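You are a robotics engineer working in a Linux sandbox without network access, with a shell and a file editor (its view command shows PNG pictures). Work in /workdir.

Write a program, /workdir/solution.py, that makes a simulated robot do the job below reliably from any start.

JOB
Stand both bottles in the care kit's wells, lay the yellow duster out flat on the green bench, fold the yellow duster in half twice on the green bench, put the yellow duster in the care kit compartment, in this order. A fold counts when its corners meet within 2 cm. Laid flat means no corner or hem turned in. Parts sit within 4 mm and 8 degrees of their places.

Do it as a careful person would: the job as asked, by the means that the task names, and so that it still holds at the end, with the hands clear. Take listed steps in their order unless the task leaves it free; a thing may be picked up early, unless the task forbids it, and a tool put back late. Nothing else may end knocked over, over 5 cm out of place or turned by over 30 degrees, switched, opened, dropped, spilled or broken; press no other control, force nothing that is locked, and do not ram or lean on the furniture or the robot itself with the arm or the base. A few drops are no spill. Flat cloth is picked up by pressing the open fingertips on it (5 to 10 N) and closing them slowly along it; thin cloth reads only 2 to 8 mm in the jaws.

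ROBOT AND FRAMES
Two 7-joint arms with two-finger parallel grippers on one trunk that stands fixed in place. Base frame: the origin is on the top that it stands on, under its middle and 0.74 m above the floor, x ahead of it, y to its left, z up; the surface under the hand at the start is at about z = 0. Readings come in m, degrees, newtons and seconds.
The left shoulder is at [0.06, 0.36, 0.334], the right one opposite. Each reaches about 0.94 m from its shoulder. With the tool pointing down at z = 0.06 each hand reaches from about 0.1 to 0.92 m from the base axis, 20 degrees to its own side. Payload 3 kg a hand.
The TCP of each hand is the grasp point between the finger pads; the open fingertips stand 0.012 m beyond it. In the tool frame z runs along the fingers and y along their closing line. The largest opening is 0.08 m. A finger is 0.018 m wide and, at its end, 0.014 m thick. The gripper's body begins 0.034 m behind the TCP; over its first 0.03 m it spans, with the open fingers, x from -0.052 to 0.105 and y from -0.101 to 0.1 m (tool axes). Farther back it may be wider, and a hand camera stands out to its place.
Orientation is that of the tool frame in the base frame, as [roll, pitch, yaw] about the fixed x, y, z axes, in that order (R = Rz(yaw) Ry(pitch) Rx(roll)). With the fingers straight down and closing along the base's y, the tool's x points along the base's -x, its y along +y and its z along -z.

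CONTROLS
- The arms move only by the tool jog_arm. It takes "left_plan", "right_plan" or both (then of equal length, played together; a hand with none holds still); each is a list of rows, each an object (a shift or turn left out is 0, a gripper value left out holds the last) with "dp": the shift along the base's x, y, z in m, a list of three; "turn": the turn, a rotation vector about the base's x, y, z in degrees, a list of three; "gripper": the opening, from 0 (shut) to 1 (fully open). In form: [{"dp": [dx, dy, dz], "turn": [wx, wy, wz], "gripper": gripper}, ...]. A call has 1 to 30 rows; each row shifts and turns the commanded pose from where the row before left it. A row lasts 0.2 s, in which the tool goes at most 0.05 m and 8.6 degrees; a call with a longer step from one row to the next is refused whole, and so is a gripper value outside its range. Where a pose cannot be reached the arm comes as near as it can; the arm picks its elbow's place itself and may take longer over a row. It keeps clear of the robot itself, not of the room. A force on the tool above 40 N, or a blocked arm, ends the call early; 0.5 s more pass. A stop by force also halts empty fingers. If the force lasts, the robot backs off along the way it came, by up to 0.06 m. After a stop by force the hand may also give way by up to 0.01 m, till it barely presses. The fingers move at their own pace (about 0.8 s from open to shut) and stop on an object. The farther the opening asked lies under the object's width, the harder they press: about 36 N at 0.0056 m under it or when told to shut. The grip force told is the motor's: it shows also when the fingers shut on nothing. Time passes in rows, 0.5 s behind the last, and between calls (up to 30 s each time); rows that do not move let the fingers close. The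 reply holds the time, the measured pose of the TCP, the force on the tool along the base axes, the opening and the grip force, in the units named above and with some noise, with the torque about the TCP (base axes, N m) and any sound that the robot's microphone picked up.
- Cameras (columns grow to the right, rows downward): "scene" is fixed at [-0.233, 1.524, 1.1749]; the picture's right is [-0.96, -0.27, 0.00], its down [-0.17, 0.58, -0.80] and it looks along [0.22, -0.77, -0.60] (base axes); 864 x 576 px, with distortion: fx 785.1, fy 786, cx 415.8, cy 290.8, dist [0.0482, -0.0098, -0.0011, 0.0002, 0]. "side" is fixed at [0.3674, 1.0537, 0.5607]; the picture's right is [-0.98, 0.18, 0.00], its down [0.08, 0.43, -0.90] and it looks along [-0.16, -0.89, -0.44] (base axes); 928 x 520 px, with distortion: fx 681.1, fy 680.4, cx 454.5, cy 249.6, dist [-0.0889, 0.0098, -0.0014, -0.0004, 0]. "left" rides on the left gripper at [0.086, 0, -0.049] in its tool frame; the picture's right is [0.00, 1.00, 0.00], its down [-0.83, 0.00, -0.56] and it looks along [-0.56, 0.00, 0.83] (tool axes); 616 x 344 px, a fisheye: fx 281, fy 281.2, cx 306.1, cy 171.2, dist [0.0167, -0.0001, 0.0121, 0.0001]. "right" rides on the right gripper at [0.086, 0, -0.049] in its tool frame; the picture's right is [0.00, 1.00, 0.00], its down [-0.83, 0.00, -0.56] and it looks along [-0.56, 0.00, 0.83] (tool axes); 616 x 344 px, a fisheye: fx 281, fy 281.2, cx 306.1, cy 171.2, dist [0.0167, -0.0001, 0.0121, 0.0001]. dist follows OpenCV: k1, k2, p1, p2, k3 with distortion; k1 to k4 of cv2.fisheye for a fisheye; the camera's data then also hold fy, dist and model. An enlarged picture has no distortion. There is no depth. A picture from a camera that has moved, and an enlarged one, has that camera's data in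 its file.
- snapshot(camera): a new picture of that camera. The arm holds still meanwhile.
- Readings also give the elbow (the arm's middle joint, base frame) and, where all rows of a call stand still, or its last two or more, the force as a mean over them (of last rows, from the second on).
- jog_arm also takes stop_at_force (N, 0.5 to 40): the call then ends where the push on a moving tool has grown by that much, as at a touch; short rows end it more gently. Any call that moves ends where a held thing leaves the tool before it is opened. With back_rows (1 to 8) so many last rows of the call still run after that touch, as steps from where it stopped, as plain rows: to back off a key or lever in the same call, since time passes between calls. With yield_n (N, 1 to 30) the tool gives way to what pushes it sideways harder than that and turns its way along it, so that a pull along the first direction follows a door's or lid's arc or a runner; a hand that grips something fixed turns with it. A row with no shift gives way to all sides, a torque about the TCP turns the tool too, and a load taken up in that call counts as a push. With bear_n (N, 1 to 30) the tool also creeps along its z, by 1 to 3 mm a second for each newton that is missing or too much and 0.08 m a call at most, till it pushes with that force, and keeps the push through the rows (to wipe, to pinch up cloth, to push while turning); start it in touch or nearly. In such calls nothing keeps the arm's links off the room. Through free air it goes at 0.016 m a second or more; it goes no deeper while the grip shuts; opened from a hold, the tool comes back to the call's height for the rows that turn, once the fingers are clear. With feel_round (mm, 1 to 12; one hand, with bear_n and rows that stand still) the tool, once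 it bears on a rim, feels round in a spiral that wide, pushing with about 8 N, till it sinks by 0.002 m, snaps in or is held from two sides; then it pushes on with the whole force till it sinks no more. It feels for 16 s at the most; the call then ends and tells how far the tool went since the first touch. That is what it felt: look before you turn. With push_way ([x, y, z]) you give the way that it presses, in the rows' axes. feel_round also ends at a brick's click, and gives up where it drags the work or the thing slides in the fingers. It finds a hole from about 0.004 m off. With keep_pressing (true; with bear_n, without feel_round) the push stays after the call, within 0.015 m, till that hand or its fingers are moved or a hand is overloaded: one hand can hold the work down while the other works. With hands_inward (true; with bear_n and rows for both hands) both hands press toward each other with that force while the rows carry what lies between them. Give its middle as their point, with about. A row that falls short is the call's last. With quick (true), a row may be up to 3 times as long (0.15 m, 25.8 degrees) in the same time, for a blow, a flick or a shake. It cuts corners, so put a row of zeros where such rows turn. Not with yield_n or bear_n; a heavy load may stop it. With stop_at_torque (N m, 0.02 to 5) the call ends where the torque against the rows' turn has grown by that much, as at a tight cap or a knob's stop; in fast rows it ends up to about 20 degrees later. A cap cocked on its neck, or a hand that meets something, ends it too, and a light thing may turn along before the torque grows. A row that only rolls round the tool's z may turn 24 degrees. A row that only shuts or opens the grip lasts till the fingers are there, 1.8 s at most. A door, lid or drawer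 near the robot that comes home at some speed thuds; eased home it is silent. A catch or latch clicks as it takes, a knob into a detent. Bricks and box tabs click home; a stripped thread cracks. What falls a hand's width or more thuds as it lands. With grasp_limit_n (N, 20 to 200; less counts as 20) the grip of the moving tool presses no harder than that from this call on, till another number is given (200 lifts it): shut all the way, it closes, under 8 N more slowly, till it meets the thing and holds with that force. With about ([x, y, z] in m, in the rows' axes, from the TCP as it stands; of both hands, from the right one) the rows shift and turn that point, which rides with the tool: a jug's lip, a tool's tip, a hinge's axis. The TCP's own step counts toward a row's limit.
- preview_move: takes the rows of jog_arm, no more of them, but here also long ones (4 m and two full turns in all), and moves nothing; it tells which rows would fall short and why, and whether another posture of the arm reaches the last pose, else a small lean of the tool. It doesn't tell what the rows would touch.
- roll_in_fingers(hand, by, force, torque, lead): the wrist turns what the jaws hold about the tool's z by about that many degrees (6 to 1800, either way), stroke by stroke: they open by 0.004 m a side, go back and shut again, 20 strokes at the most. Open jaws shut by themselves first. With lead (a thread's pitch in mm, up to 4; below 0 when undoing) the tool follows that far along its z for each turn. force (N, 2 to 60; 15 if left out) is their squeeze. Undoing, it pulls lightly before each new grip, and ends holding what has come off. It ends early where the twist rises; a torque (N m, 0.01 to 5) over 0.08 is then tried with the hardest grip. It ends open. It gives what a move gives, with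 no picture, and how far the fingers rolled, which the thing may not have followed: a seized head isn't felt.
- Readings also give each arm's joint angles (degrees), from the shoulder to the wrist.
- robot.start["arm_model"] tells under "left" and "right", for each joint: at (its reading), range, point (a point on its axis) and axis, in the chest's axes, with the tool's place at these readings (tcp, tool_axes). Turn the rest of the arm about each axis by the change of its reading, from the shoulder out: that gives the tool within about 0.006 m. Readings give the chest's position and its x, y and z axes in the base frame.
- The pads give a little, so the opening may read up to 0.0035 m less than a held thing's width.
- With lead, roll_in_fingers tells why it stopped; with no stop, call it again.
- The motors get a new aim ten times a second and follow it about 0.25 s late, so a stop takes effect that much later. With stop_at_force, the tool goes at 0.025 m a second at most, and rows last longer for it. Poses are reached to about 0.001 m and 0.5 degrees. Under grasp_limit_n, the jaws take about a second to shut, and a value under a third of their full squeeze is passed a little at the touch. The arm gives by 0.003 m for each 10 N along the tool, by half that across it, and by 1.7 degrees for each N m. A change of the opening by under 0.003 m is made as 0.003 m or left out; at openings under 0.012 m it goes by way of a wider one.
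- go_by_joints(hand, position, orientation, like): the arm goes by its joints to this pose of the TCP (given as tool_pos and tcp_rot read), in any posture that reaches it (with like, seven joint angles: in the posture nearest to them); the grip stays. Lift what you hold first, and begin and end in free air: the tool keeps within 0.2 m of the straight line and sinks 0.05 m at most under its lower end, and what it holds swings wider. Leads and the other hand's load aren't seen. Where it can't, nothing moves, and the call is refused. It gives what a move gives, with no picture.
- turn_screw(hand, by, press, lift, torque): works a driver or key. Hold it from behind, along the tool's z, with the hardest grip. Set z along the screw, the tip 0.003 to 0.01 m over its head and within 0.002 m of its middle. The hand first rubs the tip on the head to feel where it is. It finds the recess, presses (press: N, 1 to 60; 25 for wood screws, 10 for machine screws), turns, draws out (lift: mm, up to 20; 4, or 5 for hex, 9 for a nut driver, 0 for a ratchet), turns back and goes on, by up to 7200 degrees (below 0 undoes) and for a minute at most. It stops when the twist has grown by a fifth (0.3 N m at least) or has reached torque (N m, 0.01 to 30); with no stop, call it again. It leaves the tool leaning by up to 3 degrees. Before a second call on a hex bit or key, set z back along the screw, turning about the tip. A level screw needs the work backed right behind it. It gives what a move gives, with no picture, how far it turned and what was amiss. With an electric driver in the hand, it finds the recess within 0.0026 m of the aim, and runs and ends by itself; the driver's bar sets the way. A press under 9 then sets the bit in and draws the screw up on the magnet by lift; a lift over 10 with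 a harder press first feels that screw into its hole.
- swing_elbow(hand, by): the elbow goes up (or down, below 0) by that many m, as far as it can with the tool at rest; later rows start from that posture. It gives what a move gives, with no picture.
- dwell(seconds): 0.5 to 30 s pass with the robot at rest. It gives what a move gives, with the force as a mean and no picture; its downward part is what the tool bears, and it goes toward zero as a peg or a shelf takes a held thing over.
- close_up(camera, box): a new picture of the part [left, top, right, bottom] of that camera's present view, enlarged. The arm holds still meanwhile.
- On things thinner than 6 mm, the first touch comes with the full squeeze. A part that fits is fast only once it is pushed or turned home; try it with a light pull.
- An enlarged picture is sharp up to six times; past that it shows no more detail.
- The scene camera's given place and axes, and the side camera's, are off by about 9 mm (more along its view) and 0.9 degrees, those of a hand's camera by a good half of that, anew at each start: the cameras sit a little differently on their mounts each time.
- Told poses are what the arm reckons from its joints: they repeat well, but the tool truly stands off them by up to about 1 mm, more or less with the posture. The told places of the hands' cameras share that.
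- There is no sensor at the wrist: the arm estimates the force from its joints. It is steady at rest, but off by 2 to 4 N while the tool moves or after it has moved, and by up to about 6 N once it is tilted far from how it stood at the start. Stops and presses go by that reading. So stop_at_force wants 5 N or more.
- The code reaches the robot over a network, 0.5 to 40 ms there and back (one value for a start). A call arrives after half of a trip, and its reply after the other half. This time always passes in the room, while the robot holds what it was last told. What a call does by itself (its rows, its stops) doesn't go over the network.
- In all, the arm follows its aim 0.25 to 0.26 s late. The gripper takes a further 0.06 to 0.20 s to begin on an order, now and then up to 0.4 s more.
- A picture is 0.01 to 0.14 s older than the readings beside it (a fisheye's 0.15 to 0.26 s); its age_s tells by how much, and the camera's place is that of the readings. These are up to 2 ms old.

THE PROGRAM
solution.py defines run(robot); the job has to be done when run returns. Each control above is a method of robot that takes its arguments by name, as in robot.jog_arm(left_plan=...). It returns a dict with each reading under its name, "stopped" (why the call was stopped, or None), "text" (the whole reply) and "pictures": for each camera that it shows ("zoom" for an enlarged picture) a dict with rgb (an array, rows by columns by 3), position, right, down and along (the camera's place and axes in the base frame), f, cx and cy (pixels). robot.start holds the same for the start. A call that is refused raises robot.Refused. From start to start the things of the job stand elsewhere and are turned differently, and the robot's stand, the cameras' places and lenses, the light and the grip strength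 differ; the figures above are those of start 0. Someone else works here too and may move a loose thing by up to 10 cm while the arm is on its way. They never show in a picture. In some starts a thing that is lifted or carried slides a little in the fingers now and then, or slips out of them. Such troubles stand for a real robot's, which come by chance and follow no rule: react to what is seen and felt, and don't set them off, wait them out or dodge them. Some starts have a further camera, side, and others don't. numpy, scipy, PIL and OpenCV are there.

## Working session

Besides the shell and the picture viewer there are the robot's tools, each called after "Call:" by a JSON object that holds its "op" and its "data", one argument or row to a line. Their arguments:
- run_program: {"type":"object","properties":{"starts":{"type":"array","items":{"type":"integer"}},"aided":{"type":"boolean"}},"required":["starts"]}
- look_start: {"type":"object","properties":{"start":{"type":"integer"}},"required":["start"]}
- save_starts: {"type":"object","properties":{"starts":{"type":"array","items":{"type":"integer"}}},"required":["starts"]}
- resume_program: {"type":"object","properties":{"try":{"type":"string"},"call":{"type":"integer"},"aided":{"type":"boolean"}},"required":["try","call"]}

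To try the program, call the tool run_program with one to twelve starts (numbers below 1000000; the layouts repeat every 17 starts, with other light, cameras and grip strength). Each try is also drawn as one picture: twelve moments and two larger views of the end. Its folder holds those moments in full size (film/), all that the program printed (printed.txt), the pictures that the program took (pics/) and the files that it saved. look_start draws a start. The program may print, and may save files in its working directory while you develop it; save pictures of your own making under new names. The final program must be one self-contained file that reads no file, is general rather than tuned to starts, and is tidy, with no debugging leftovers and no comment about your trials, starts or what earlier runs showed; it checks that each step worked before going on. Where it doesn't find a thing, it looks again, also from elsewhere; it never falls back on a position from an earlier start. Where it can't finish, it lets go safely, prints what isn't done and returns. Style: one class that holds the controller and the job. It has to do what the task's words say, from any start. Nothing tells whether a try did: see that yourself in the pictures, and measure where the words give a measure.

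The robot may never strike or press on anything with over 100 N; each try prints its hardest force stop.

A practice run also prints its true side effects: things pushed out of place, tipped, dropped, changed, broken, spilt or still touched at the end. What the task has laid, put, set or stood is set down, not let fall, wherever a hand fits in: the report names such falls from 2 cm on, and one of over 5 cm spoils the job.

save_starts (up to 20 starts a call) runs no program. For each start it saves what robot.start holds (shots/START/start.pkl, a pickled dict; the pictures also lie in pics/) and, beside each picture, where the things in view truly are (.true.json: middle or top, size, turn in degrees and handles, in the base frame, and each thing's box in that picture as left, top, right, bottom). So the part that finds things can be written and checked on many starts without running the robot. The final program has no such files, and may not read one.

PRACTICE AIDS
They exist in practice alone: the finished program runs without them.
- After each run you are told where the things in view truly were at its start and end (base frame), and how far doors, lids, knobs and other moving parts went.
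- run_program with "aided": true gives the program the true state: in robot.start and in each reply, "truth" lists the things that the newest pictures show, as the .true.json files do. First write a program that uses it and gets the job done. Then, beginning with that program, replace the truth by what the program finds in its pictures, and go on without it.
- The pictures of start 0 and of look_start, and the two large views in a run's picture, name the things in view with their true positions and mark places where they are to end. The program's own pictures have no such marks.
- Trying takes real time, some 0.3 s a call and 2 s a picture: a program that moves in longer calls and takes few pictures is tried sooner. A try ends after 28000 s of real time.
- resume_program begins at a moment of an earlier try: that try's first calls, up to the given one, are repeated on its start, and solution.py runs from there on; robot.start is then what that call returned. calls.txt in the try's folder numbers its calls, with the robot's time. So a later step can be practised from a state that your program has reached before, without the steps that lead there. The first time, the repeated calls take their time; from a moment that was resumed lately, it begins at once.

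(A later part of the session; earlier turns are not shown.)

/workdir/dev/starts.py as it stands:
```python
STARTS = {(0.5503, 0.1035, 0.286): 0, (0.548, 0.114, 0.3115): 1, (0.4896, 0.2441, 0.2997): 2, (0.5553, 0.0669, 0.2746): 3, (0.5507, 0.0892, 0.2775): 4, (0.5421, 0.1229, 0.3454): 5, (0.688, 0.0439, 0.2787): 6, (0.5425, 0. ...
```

```bash
cd /workdir && wc -l src/* && cat dev/build.sh && cat src/00_head* src/10_math* src/20_motion*
```

```text
   60 src/00_head.py
  215 src/10_math.py
  356 src/20_motion.py
  290 src/30_seeing.py
  112 src/40_bottles.py
   84 src/50_duster.py
  285 src/60_cloth.py
  101 src/70_fold.py
  114 src/80_stow.py
   19 src/90_job.py
 1636 total
#!/bin/bash
# build.sh [experiment.py ...]
cd /workdir
if [ -z "$1" ]; then cat src/*.py > solution.py; else cat $(ls src/*.py | grep -v 99_) dev/starts.py dev/debug.py "$@" > solution.py; fi
python3 -c "import ast;ast.parse(open('solution.py').read())" && wc -l solution.py
"""Stows two bottles in a care kit, then spreads, folds and stows a duster.

A hand pose is the array [x, y, z, yaw, pitch, roll, opening]: the TCP in m, the turn about the
vertical (0: jaws close along y, camera toward the robot), the degrees by which the wrist leans
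away from the camera (pitch) and along the closing line (roll), and the jaws' opening in m.
"""
import itertools

import cv2
import numpy as np
from scipy.optimize import least_squares
from scipy.sparse.csgraph import dijkstra
from scipy.spatial.transform import Rotation

LEFT, RIGHT = 'left', 'right'
HANDS = (LEFT, RIGHT)
OTHER = {LEFT: RIGHT, RIGHT: LEFT}
SIDE = {LEFT: 1.0, RIGHT: -1.0}
SQUARE = np.array([[1, 1], [-1, 1], [-1, -1], [1, -1]])
FULL_OPENING = 0.08
FINGERS_DOWN = Rotation.from_euler('y', 180, degrees=True)
CAMERA_MOUNT = np.array([0.086, 0.0, -0.049])
CAMERA_AXES = np.array([[0, 1, 0], [-0.827, 0, -0.562], [-0.562, 0, 0.827]])

# Balls (tool x, y, z, radius) that enclose the two fingers, the gripper, its camera and the wrist.
HAND_BALLS = np.array([
    [0, 0, -0.004, 0.014], [0, 0, -0.004, 0.014], [0, -0.07, -0.066, 0.036], [0, -0.025, -0.066, 0.036],
    [0, 0.025, -0.066, 0.036], [0, 0.07, -0.066, 0.036], [0.088, 0, -0.052, 0.022],
    [0.05, 0, -0.08, 0.025], [-0.035, 0, -0.07, 0.028], [0, -0.04, -0.13, 0.052],
    [0, 0.04, -0.13, 0.052], [0, 0, -0.19, 0.058], [0, 0, -0.255, 0.05]])
UPPER_ARM, FOREARM, WRIST_OFFSET, HAND_LENGTH = 0.327, 0.393, 0.088, 0.2104
FOREARM_KINK, SPAN_RANGE = 0.215, (0.245, 0.68)
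LINK_RADII = (0.08, 0.085, 0.075, 0.07, 0.075, 0.085, 0.085)
JOINT_LIMITS = ((-160, -95, -60, 10, -130, 5, -204), (160, 95, 60, 171, 130, 175, 115))
ELBOW = len(HAND_BALLS) + 5
LEANS = np.array(list(itertools.product((-30.0, -20.0, -10.0, 0.0, 10.0, 20.0, 32.0, 45.0), (-18.0, 0.0, 18.0))))
MAST_BALLS = np.array([[0, 0, z, 0.06] for z in np.arange(0.03, 0.9, 0.08)])
BASE_BALLS = np.array([[0, 0, -0.28, 0.085], [0, 0, -0.2, 0.075], [0, 0, -0.11, 0.085], [0, 0, 0, 0.11]])

MAP_ORIGIN, MAP_SHAPE, MAP_CELL = np.array([-0.1, -0.8]), (450, 800), 0.002
CLUTTER_HEIGHT, HANDLE_HEIGHT = 0.12, 0.063
TRAVEL_HEIGHT, SWING_DISTANCE, STEADY, WORST_COST = 0.1, 0.15, 100.0, 14.0

# The kit's own frame has its origin in the kit's middle and x toward the wells.
KIT_HALF, KIT_TOP, KIT_FLOOR = np.array([0.135, 0.105]), 0.03, 0.005
COMPARTMENT_MIDDLE, COMPARTMENT_HALF = np.array([-0.0315, 0.0]), np.array([0.098, 0.1])
CAP_RADIUS, CAP_HEIGHT, SHOULDER_HEIGHT = 0.01, 0.018, 0.012
BOTTLES = {
    'yellow oil bottle': dict(radius=0.015, height=0.098, label=(0.029, 0.0635), well=(0.1, -0.048), white=False),
    'white polish bottle': dict(radius=0.02, height=0.113, label=(0.0425, 0.0765), well=(0.1, 0.047), white=True)}

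DUSTER, LAYER, FINGER_HALF = 0.3, 0.0023, 0.009
PINCH, WIDE_PINCH, PINCH_INSET, BEAK = 0.044, 0.048, 0.008, 0.028
FLAP_SHORT = 0.084
# What the jaws read with a pleat of so many layers between them.
ANY_LAYERS, ONE_LAYER, TWO_LAYERS = (0.0009, 1.0), (0.0009, 0.0034), (0.0031, 1.0)


class Trouble(Exception):
    """A step could not be done."""


class Trouble(Exception):
    """A step could not be done."""


def unit(vectors):
    return np.asarray(vectors, float) / np.maximum(np.linalg.norm(vectors, axis=-1, keepdims=True), 1e-9)


def dot(one, other):
    return np.sum(one * other, axis=-1)


def angle_between(one, other):
    return np.degrees(np.arccos(np.clip(dot(one, other), -1, 1)))


def heading(degrees):
    return np.array([np.cos(np.radians(degrees)), np.sin(np.radians(degrees))])


def bearing(vector):
    return float(np.degrees(np.arctan2(vector[1], vector[0])))


def across(vector):
    return np.array([-vector[1], vector[0]])


def wrapped(degrees, period=360.0):
    return (degrees + period / 2) % period - period / 2


def turned(vectors, degrees):
    """Plane vectors turned about the vertical."""
    along = heading(degrees)
    return np.asarray(vectors, float) @ np.array([along, across(along)])


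def raised(points, z):
    """Plane points at height z."""
    points = np.asarray(points, float)
    return np.concatenate([points, np.broadcast_to(z, points.shape[:-1])[..., None]], axis=-1)


def grid(*axes):
    return np.stack(np.meshgrid(*axes, indexing='ij'), axis=-1).reshape(-1, len(axes))


def pose_of(xy, z, yaw=0.0, pitch=0.0, roll=0.0, opening=FULL_OPENING):
    return np.array([xy[0], xy[1], z, yaw, pitch, roll, opening], float)


def changed(pose, xy=None, z=None, yaw=None, pitch=None, roll=None, opening=None):
    pose = np.array(pose, float)
    for place, value in zip((slice(0, 2), 2, 3, 4, 5, 6), (xy, z, yaw, pitch, roll, opening)):
        if value is not None:
            pose[..., place] = value
    return pose


def shut(legs):
    return [{hand: changed(pose, opening=0.0) for hand, pose in leg.items()} for leg in legs]


def rotation_of(pose):
    yaw, pitch, roll = np.moveaxis(pose[..., 3:6], -1, 0)
    turn = Rotation.from_rotvec(np.stack([0 * yaw, 0 * yaw, yaw], axis=-1), degrees=True)
    return turn * Rotation.from_rotvec(np.stack([-roll, pitch, 0 * yaw], axis=-1), degrees=True) * FINGERS_DOWN


def oriented(pose, rotation):
    """The pose with this orientation, and a yaw close to its own."""
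    up = -rotation.apply([0, 0, 1])
    lean = unit(up[:2]) * np.degrees(np.arccos(np.clip(up[2], -1, 1)))
    upright = rotation_of(pose_of((0, 0), 0, 0, *lean)).inv() * rotation
    yaw = pose[3] + wrapped(-upright.as_rotvec(degrees=True)[2] - pose[3])
    return changed(pose, None, None, yaw, *turned(lean, -yaw))


def tipped(pose, toward, degrees):
    """The pose turned about its TCP so that the wrist goes toward a direction in the plane."""
    return oriented(pose, Rotation.from_rotvec(raised(across(toward), 0.0) * degrees, degrees=True) * rotation_of(pose))


def drawn_back(pose, distance):
    """The pose moved back along the fingers."""
    pose = np.array(pose, float)
    pose[..., :3] -= distance * rotation_of(pose).apply([0, 0, 1])
    return pose


def shoulder_of(hand):
    return np.array([0.06, 0.36 * SIDE[hand], 0.334])


def enclosing_balls(hand, places, axes, openings, wrist, elbow):
    """Balls (x, y, z, radius) that enclose an arm in each of several postures."""
    local = np.repeat(HAND_BALLS[None, :, :3], len(places), axis=0)
    local[:, :2, 1] = np.outer(openings / 2 + 0.006, [-1, 1])
    links = [wrist + (elbow - wrist) * share for share in np.linspace(0, 1, 6)] + [(elbow + shoulder_of(hand)) / 2]
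    centres = np.concatenate([places[:, None] + local @ axes.transpose(0, 2, 1), np.stack(links, axis=1)], axis=1)
    radii = np.concatenate([HAND_BALLS[:, 3], LINK_RADII])
    return np.concatenate([centres, np.broadcast_to(radii[:, None], centres.shape[:2] + (1,))], axis=2)


def arm_balls(hand, poses):
    """The arm's balls at each pose with the elbow up, how far (about m) its joints are from trouble,
    and by how many degrees its forearm is twisted."""
    poses = np.atleast_2d(poses)
    axes, shoulder = rotation_of(poses).as_matrix(), shoulder_of(hand)
    fingers = axes[:, :, 2]
    top = poses[:, :3] - HAND_LENGTH * fingers
    forearm = unit(top - shoulder - [0, 0, UPPER_ARM])
    for _ in range(3):
        hinge = unit(np.cross(forearm, fingers))
        wrist = top + WRIST_OFFSET * np.cross(hinge, fingers)
        span, line = np.linalg.norm(wrist - shoulder, axis=1, keepdims=True), unit(wrist - shoulder)
        normal = unit(np.cross([0, 0, 1], line))
        foot = (UPPER_ARM ** 2 - FOREARM ** 2 + span ** 2) / (2 * span)
        elbow = shoulder + foot * line + np.sqrt(np.maximum(UPPER_ARM ** 2 - foot ** 2, 0)) * np.cross(line, normal)
        forearm = unit(wrist - elbow + FOREARM_KINK * np.cross(normal, wrist - elbow))
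    rough = poses[:, 3] - np.degrees(np.arctan2(line[:, 1], line[:, 0]))
    turn = np.degrees(np.arctan2(dot(hinge, -axes[:, :, 0]), dot(hinge, axes[:, :, 1])))
    turn, bend = SIDE[hand] * (rough + wrapped(turn - rough)), angle_between(forearm, fingers)
    twist = angle_between(hinge, normal)
    degrees = np.min([turn + 195, 105 - turn, bend - 14, 165 - bend, 115 - twist], axis=0)
    slack = np.min([span[:, 0] - SPAN_RANGE[0], SPAN_RANGE[1] - span[:, 0], degrees / 500], axis=0)
    return enclosing_balls(hand, poses[:, :3], axes, poses[:, 6], wrist, elbow), slack, twist


def ball_gap(one, other):
    """The least distance between two sets of balls, for each pose."""
    apart = np.linalg.norm(one[..., :, None, :3] - other[..., None, :, :3], axis=-1)
    return (apart - one[..., :, None, 3] - other[..., None, :, 3]).min(axis=(-2, -1))


def rays_of(view, pixels):
    """Directions, in the camera's axes, in which these pixels look."""
    pixels = np.asarray(pixels, float).reshape(-1, 2)
    flat = (pixels - [view['cx'], view['cy']]) / [view['f'], view.get('fy', view['f'])]
    if view.get('model') == 'fisheye':
        flat = cv2.fisheye.undistortPoints(flat[None], np.eye(3), np.array(view['dist'], float))[0]
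    rays = np.column_stack([flat, np.ones(len(flat))])
    return rays / np.linalg.norm(rays, axis=1, keepdims=True)


def pixels_of(view, points):
    """Where points of the base frame show in a picture."""
    local = (np.asarray(points, float) - view['place']) @ view['axes']
    flat = local[..., :2] / np.maximum(local[..., 2:], 1e-3)
    if view.get('model') == 'fisheye':
        radius = np.maximum(np.linalg.norm(flat, axis=-1, keepdims=True), 1e-9)
        angle = np.arctan(radius)
        flat = flat / radius * angle * np.polyval([*view['dist'][3::-1], 1.0], angle ** 2)
    return flat * [view['f'], view.get('fy', view['f'])] + [view['cx'], view['cy']]


def on_level(view, pixels, z):
    """The points (x, y) at height z that these pixels show."""
    rays = rays_of(view, pixels) @ view['axes'].T
    reach = (z - view['place'][2]) / np.minimum(rays[:, 2:], -1e-3)
    return view['place'][:2] + rays[:, :2] * reach


def top_view(view, image, origin, shape, cell, z=0.0, fill=0.0):
    """An image of this view redrawn from above at height z: rows along x, columns along y."""
    x, y = np.meshgrid(*(origin[i] + cell * np.arange(shape[i]) for i in (0, 1)), indexing='ij')
    pixels = pixels_of(view, np.dstack([x, y, np.full_like(x, z)])).astype(np.float32)
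    return cv2.remap(image.astype(np.float32), pixels[..., 0], pixels[..., 1], cv2.INTER_LINEAR,
                     borderValue=(fill,) * 4)


def disc(radius):
    return cv2.getStructuringElement(cv2.MORPH_ELLIPSE, (2 * radius + 1, 2 * radius + 1))


def blurred(image, sigma):
    return cv2.GaussianBlur(image.astype(np.float32), (0, 0), sigma)


def peak_of(scores):
    """Row and column of the highest score, to a fraction of a cell; None if it lies on the rim."""
    row, column = np.unravel_index(np.argmax(scores), scores.shape)
    if not (0 < row < scores.shape[0] - 1 and 0 < column < scores.shape[1] - 1):
        return None
    lines = (scores[row - 1:row + 2, column], scores[row, column - 1:column + 2])
    return np.array([row, column]) + [0.5 * (a - c) / min(a - 2 * b + c, -1e-9) for a, b, c in lines]


def sampled(view, image, points):
    """The image's values at the places where these points show; 0 outside the picture."""
    pixels = pixels_of(view, points).astype(np.float32)
    flat = pixels.reshape(-1, 2)
    values = [cv2.remap(image, part[None, :, 0], part[None, :, 1], cv2.INTER_LINEAR)[0]
              for part in np.array_split(flat, len(flat) // 30000 + 1)]
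    return np.concatenate(values).reshape(pixels.shape[:-1] + image.shape[2:])


def edge_strength(view, points, normals, gap):
    """The mean change of colour across an outline; points has the outline on its last but one axis."""
    inner, outer = (sampled(view, view['smooth'], points + side * gap * normals) for side in (-1, 1))
    seen = np.minimum(inner[..., 3], outer[..., 3]) > 0.99
    return np.mean(np.sqrt(np.linalg.norm((inner - outer)[..., :3], axis=-1)) * seen, axis=-1)


def climbed(score, start, steps, reach=3):
    """Searches ever finer grids around start for the values of highest score(candidates, gap)."""
    best = np.array(start, float)
    for scale in (1.0, 0.4, 0.15):
        candidates = best + grid(*[np.arange(-reach, reach + 1) * step * scale for step in steps])
        scores = score(candidates, max(steps[0] * scale, 0.0006))
        best = candidates[np.argmax(scores)]
    return best, scores.max()


class Job:
    """The controller of both arms and the job that it does."""

    def __init__(self, robot):
        self.robot = robot
        self.state = robot.start
        self.aim = {hand: pose_of((0, 0), 0) for hand in HANDS}
        for hand in HANDS:
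            self.aim[hand] = self.measured(hand)
        self.camera_error = {hand: np.zeros(6) for hand in HANDS}
        self.bench_colour = {}
        self.free = np.zeros(MAP_SHAPE, np.uint8)
        self.overhang = np.zeros(MAP_SHAPE, bool)
        self.room = None
        self.walls = None
        self.kit = None
        self.bottles = {}
        self.load = {}
        self.pinch_width = {}
        self.inset = PINCH_INSET
        self.duster_place = np.array([0.36, 0.28])
        self.chance = np.random.default_rng(0)

    # ------------------------------------------------------------------ moving

    def measured(self, hand):
        """The pose as the arm reads it, with the opening last asked for."""
        position = self.state[hand + '_tool_pos']
        return oriented(changed(self.aim[hand], xy=position[:2], z=position[2]),
                        Rotation.from_euler('xyz', self.state[hand + '_tcp_rot'], degrees=True))

    def move(self, *legs, step=0.045, **options):
        """Goes through legs, each {hand: pose} with an optional 'step' (m a row) or 'rows'.

        Returns whether the hands got to the last pose without a stop.
        """
        hands = [hand for hand in HANDS if any(hand in leg for leg in legs)]
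        if not hands:
            return True
        track = [{hand: self.aim[hand] for hand in hands}]
        for leg in legs:
            begin = track[-1]
            shift = {hand: leg.get(hand, begin[hand]) - begin[hand] for hand in hands}
            rows = max(leg.get('rows', 1), *(
                int(np.ceil(max(np.linalg.norm(d[:3]) / leg.get('step', step), np.linalg.norm(d[3:6]) / 8.0) - 1e-6))
                for d in shift.values()))
            for row in range(1, rows + 1):
                track.append({hand: changed(begin[hand] + shift[hand] * row / rows,
                                            opening=begin[hand][6] + shift[hand][6]) for hand in hands})
< truncated lines 344-408 >
...in(axis=1))
        return np.min(gaps, axis=0)

    def pair_margins(self, poses):
        """The margins of both arms at {hand: poses}, which includes the gap between them."""
        poses = {hand: np.atleast_2d(poses.get(hand, self.aim[hand])) for hand in HANDS}
        gap = ball_gap(*(arm_balls(hand, poses[hand])[0] for hand in HANDS)) - 0.005
        return np.minimum(gap, np.minimum(*(self.margins(hand, poses[hand]) for hand in HANDS)))

    def feasible(self, legs):
        """Whether the arms reach these legs without touching anything."""
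        return self.pair_margins({hand: [leg.get(hand, self.resting(hand)) for leg in legs] for hand in HANDS}).min() > -0.002

    def on_kit(self, local):
        return self.kit[:2] + turned(local, self.kit[2])

    def carry(self, hand, goal):
        """Takes a loaded hand to the goal: up to the goal's height, and across past everything."""
        first = changed(self.aim[hand], z=max(self.aim[hand][2], goal[2]))
        middle = (first + goal) / 2
        vias = np.array([changed(middle, xy=middle[:2] + shift) for shift in grid(*[np.arange(-3, 4) * 0.05] * 2)])
        share = np.linspace(0, 1, 9)[1:, None, None]
        samples = np.concatenate([first + (vias - first) * share, vias + (goal - vias) * share[:-1]])
        ends = min(0.008, *self.margins(hand, [first, goal]))
        lack = np.maximum(ends - self.margins(hand, samples.reshape(-1, 7)).reshape(-1, len(vias)).min(axis=0), 0)
        length = sum(np.linalg.norm((vias - end)[:, :2], axis=1) for end in (first, goal))
        return self.move({hand: first}, {hand: vias[np.argmin(length + 100 * lack)]}, {hand: goal}, step=0.012)

    def arm_at(self, hand, joints):
        """The TCP, the tool's axes, the wrist and the elbow at each row of joint angles."""
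        start = self.robot.start
        model, joints = start['arm_model'][hand], np.atleast_2d(joints)
        tips = model['tcp'] + np.vstack([np.zeros(3), model['tool_axes']])
        points = np.tile([model['point'][3], model['point'][5], *tips], (len(joints), 1, 1))
        for index in reversed(range(7)):
            turn = Rotation.from_rotvec(np.outer(model['at'][index] - joints[:, index], unit(model['axis'][index])), degrees=True)
            beyond, pivot = slice((index > 2) + (index > 4), None), model['point'][index]
            points[:, beyond] = (points[:, beyond] - pivot) @ turn.as_matrix() + pivot
        points += start['chest position']
        return points[:, 2], (points[:, 3:] - points[:, 2:3]).transpose(0, 2, 1), points[:, 1], points[:, 0]

    def joints_for(self, hand, pose):
        """The joint angles that reach a pose with the elbow up, or None."""
        axes, direction = rotation_of(pose).as_matrix(), bearing(pose[:3] - shoulder_of(hand))

        def misfit(joints):
            places, turns, _, _ = self.arm_at(hand, joints)
            return np.concatenate([places[0] - pose[:3], 0.2 * (turns[0] - axes).ravel(), joints[2:3] * 1e-4])

        guess = [-SIDE[hand] * direction, 10, 0, 110, 0, 60, SIDE[hand] * (pose[3] - direction)]
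        fit = least_squares(misfit, np.clip(guess, *JOINT_LIMITS), bounds=JOINT_LIMITS, max_nfev=40)
        return fit.x if np.abs(fit.fun[:12]).max() < 0.002 else None

    def stations(self, hand, goal):
        """(pose, joint angles) by which an arm may pass, from where it is to a goal; None if that is out of reach."""
        here = self.aim[hand]
        poses = [self.resting(hand)] + [changed(pose, z=max(pose[2] + 0.06, 0.24)) for pose in (here, goal)]
        poses += [changed((here + goal) / 2, z=0.3, pitch=0, roll=0), changed(self.resting(hand), yaw=goal[3], pitch=0), goal]
        stations = [(here, np.array(self.state[hand + '_joint angles']))]
        stations += [(pose, self.joints_for(hand, pose)) for pose in poses]
        return None if stations[-1][1] is None else [station for station in stations if station[1] is not None]

    def swing_costs(self, hand, stations):
        """For each pair of stations: the arm's balls on the way by the joints, and what that way costs."""
        joints = np.array([station[1] for station in stations])
        shifts = joints[None] - joints[:, None]
        samples = joints[:, None, None] + shifts[:, :, None] * np.linspace(0, 1, 15)[:, None]
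        places, axes, wrist, elbow = self.arm_at(hand, samples.reshape(-1, 7))
        balls = enclosing_balls(hand, places, axes, np.full(len(places), FULL_OPENING), wrist, elbow)
        gaps = np.minimum(self.clearance(hand, balls), places[:, 2] - 0.06).reshape(samples.shape[:3])
        lack = np.maximum(np.minimum(0.012, gaps[..., [0, -1]].min(axis=2) - 0.002) - gaps.min(axis=2), 0)
        span = np.abs(shifts).max(axis=2)
        costs = np.where(span < 4, 0.01, 1 + span / 60) + 1000 * (lack + np.maximum(-gaps[..., -1], 0))
        return balls.reshape(*samples.shape[:3], -1, 4), costs

    def swings(self, goals, barred):
        """The (hand, pose, joint angles) by which the arms get to their goals, one move after another, or None."""
        stations = {hand: self.stations(hand, goals[hand]) for hand in HANDS}
        if None in stations.values():
            return None
        ways = {hand: self.swing_costs(hand, stations[hand]) for hand in HANDS}
        counts = [len(stations[hand]) for hand in HANDS]
        graph = np.zeros(counts * 2)
        for hand, parked in itertools.product(HANDS, range(max(counts))):
            if parked < len(stations[OTHER[hand]]):
                moving, standing = ways[hand][0], ways[OTHER[hand]][0][parked, parked, 0]
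                tips = np.linalg.norm(moving[..., :2, :3].mean(axis=-2) - standing[:2, :3].mean(axis=0), axis=-1)
                gaps = np.minimum(ball_gap(moving, standing), tips - SWING_DISTANCE)
                costs = ways[hand][1] + 300 * np.maximum(0.012 - gaps[..., 1:].min(axis=2), 0)
                poses = np.array([station[0][:6] for station in stations[hand]])
                for ends in barred[hand]:
                    costs += 50 * np.outer(*(np.abs(poses - end[:6]).max(axis=1) < 0.01 for end in ends))
                costs[1:, 0] = 0
                graph[np.s_[:, parked, :, parked] if hand == LEFT else np.s_[parked, :, parked, :]] += costs
        previous = dijkstra(graph.reshape(np.prod(counts), -1), indices=0, return_predecessors=True)[1]
        node, moves = len(previous) - 1, []
        while node > 0:
            after, node = divmod(node, counts[1]), previous[node]
            which = int(after[0] == node // counts[1])
            moves.insert(0, (HANDS[which], *stations[HANDS[which]][after[which]]))
        return moves

    def travel(self, goals):
        """Takes empty hands to their goals through free air; a hand without a goal goes to rest.

        Returns whether they got there.
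        """
        goals = {hand: goals.get(hand, self.resting(hand)) for hand in HANDS}
        barred = {hand: [] for hand in HANDS}
        for attempt in range(5):
            self.shift(self.parted(self.aim))
            if attempt == 3:
                self.shift({hand: changed(pose, pose[:2] + [0, 0.08 * SIDE[hand]], max(pose[2], 0.24))
                            for hand, pose in self.aim.items() if SIDE[hand] * pose[1] < 0.3})
            moves = self.swings(self.parted(goals), barred)
            if moves is None:
                break
            for hand, pose, joints in moves:
                begin = self.aim[hand]
                if not self.swing(hand, pose, joints):
                    barred[hand].append((begin, pose))
                    break
            else:
                if self.shift(goals):
                    return True
        log('RES travel failed', goals)
        return False

    def shift(self, poses):
        """Moves those hands that aren't at these poses yet."""
        return self.move({hand: pose for hand, pose in poses.items() if not np.allclose(pose, self.aim[hand], atol=1e-3)})

    @staticmethod
    def parted(poses):
        """The poses of both hands raised and drawn apart as far as a move by the joints wants."""
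        line = poses[LEFT][:3] - poses[RIGHT][:3]
        away = unit(line[:2]) * max(SWING_DISTANCE + 0.03 - np.linalg.norm(line), 0) / 2
        return {hand: changed(pose, pose[:2] + SIDE[hand] * away, max(pose[2], TRAVEL_HEIGHT)) for hand, pose in poses.items()}

    def swing(self, hand, pose, joints):
        """Moves an arm by its joints, unless it is nearly there. Returns whether it arrived."""
        if np.abs(joints - self.state[hand + '_joint angles']).max() < 4:
            return True
        try:
            self.state = self.robot.go_by_joints(hand=hand, position=pose[:3].tolist(), like=joints.tolist(),
                                                 orientation=rotation_of(pose).as_euler('xyz', degrees=True).tolist())
        except self.robot.Refused as refusal:
            log('RES refused', refusal, hand, pose, joints, self.state[hand + '_joint angles'])
            return False
        self.aim[hand] = changed(pose, opening=self.aim[hand][6])
        log('   swing', hand, pose, joints, self.state[hand + '_joint angles'], self.measured(hand) - pose, self.state['stopped'])
        if self.state['stopped']:
            self.aim[hand] = self.measured(hand)
        return not self.state['stopped']

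    def reachable(self, legs):
        """Whether the robot expects to get through these legs from where it is."""
        plans = {hand + '_plan': self.rows_along([self.aim[hand]] + [leg[hand] for leg in legs]) for hand in legs[0]}
        text = self.robot.preview_move(**plans)['text']
        if 'fall short' in text: log('RES preview', text)
        return 'fall short' not in text

    def lean_options(self, hand, track):
        """Each pose of a track in all leans, and what each costs; on the bench both fingertips stay level."""
        poses = changed(np.repeat(track[:, None], len(LEANS), axis=1), pitch=LEANS[:, 0], roll=LEANS[:, 1])
        costs = np.where(track[:, 2:3] < 0.03, (LEANS[:, 0] / 20) ** 2 + 100 * np.abs(LEANS[:, 1]),
                         np.sum((LEANS / 60) ** 2, axis=1))
        balls, _, twist = arm_balls(hand, poses.reshape(-1, 7))
        outward = track[:, :2] - shoulder_of(hand)[:2]
        outward = np.repeat(outward / np.linalg.norm(outward, axis=1, keepdims=True), len(LEANS), axis=0)
        cramped = np.maximum(-0.13 - np.sum((balls[:, ELBOW, :2] - shoulder_of(hand)[:2]) * outward, axis=1), 0)
        lack = np.maximum(0.01 - self.margins(hand, poses.reshape(-1, 7)), 0)
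        strain = 1000 * lack + 15 * cramped + np.maximum(twist - 65, 0) / 12
        return poses, costs + strain.reshape(costs.shape), balls.reshape(*costs.shape, -1, 4)

    def best_leans(self, options, stiffness=0.005):
        """The cost and {hand: track} of the leans that suit both arms; a hand without options rests.

        Each degree by which a lean changes along the way costs as much as stiffness.
        """
        options = dict(options)
        count = len(next(iter(options.values()))[0])
        for hand in set(HANDS) - set(options):
            rest = self.resting(hand)
            options[hand] = [np.tile(part, (count,) + (1,) * part.ndim) for part in (
                rest[None], np.zeros(1), arm_balls(hand, rest)[0])]
        (left, left_costs, left_balls), (right, right_costs, right_balls) = (options[hand] for hand in HANDS)
        gap = ball_gap(left_balls[:, :, None], right_balls[:, None])
        costs = (left_costs[:, :, None] + right_costs[:, None] + 600 * np.maximum(0.005 - gap, 0)
                 + 40 * np.maximum(0.03 - gap, 0)).reshape(count, -1)
        pairs = np.array(np.unravel_index(np.arange(costs.shape[1]), gap.shape[1:]))
        change = stiffness * sum(np.abs(LEANS[:, None] - LEANS).sum(axis=2)[np.ix_(picks, picks)] for picks in pairs)
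        for stop in range(1, count):
            costs[stop] += (costs[stop - 1] + change).min(axis=1)
        path = [np.argmin(costs[-1])]
        for stop in reversed(range(count - 1)):
            path.insert(0, np.argmin(costs[stop] + change[path[0]]))
        return costs[-1].min(), {LEFT: left[range(count), pairs[0, path]], RIGHT: right[range(count), pairs[1, path]]}

    def leaned(self, tracks):
        """The legs along {hand: track}, with leans that keep the arms within reach and off everything."""
        leaned = self.best_leans({hand: self.lean_options(hand, np.array(track)) for hand, track in tracks.items()})[1]
        return [dict(zip(tracks, poses)) for poses in zip(*(leaned[hand] for hand in tracks))]

    def plan_tracks(self, ways, stiffness=0.005):
        """Picks one of the ways, and hands, yaws and leans for it.

        A way is (cost, tracks, plays): one or two tracks of upright poses, and by how many degrees the yaw of
        each may differ. Returns the cost, the way's index, and the legs, whose hands come in the tracks' order.
        """
        candidates = []
        for index, (cost, tracks, plays) in enumerate(ways):
            options = [{hand: [] for hand in HANDS} for _ in tracks]
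            for (number, track), hand in itertools.product(enumerate(tracks), HANDS):
                for flip, play in itertools.product(range(-360, 361, 180), {-plays[number], 0, plays[number]}):
                    yaws = track[:, 3] + flip + play
                    if np.abs(yaws).max() < 200:
                        option = self.lean_options(hand, changed(track, yaw=yaws))
                        crossing = np.maximum(-SIDE[hand] * track[:, 1], 0)
                        crossing = 4 * crossing.mean() + 60 * max(crossing.max() - 0.17, 0)
                        options[number][hand].append((abs(play) / 60 + np.abs(yaws).mean() / 200 + crossing, option))
            for hands in itertools.permutations(HANDS, len(tracks)):
                for choice in itertools.product(*(option[hand] for option, hand in zip(options, hands))):
                    extra = cost + sum(part[0] for part in choice)
                    bound = extra + sum(part[1][1].min(axis=1).sum() for part in choice)
                    candidates.append((bound, extra, index, {hand: part[1] for hand, part in zip(hands, choice)}))
        best = (np.inf, None, None)
        for bound, extra, index, options in sorted(candidates, key=lambda candidate: candidate[0])[:16]:
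            if bound < best[0]:
                cost, tracks = self.best_leans(options, stiffness)
                if cost + extra < best[0]:
                    best = cost + extra, index, [dict(zip(options, poses)) for poses in zip(*map(tracks.get, options))]
        return best

    @staticmethod
    def resting(hand):
        """A pose high on the hand's own side, out of the other's way."""
        return pose_of((0.5, 0.37 * SIDE[hand]), 0.3, 0, 10)

    def rests(self, hand):
        return np.allclose(self.aim[hand], self.resting(hand), atol=0.01)
```

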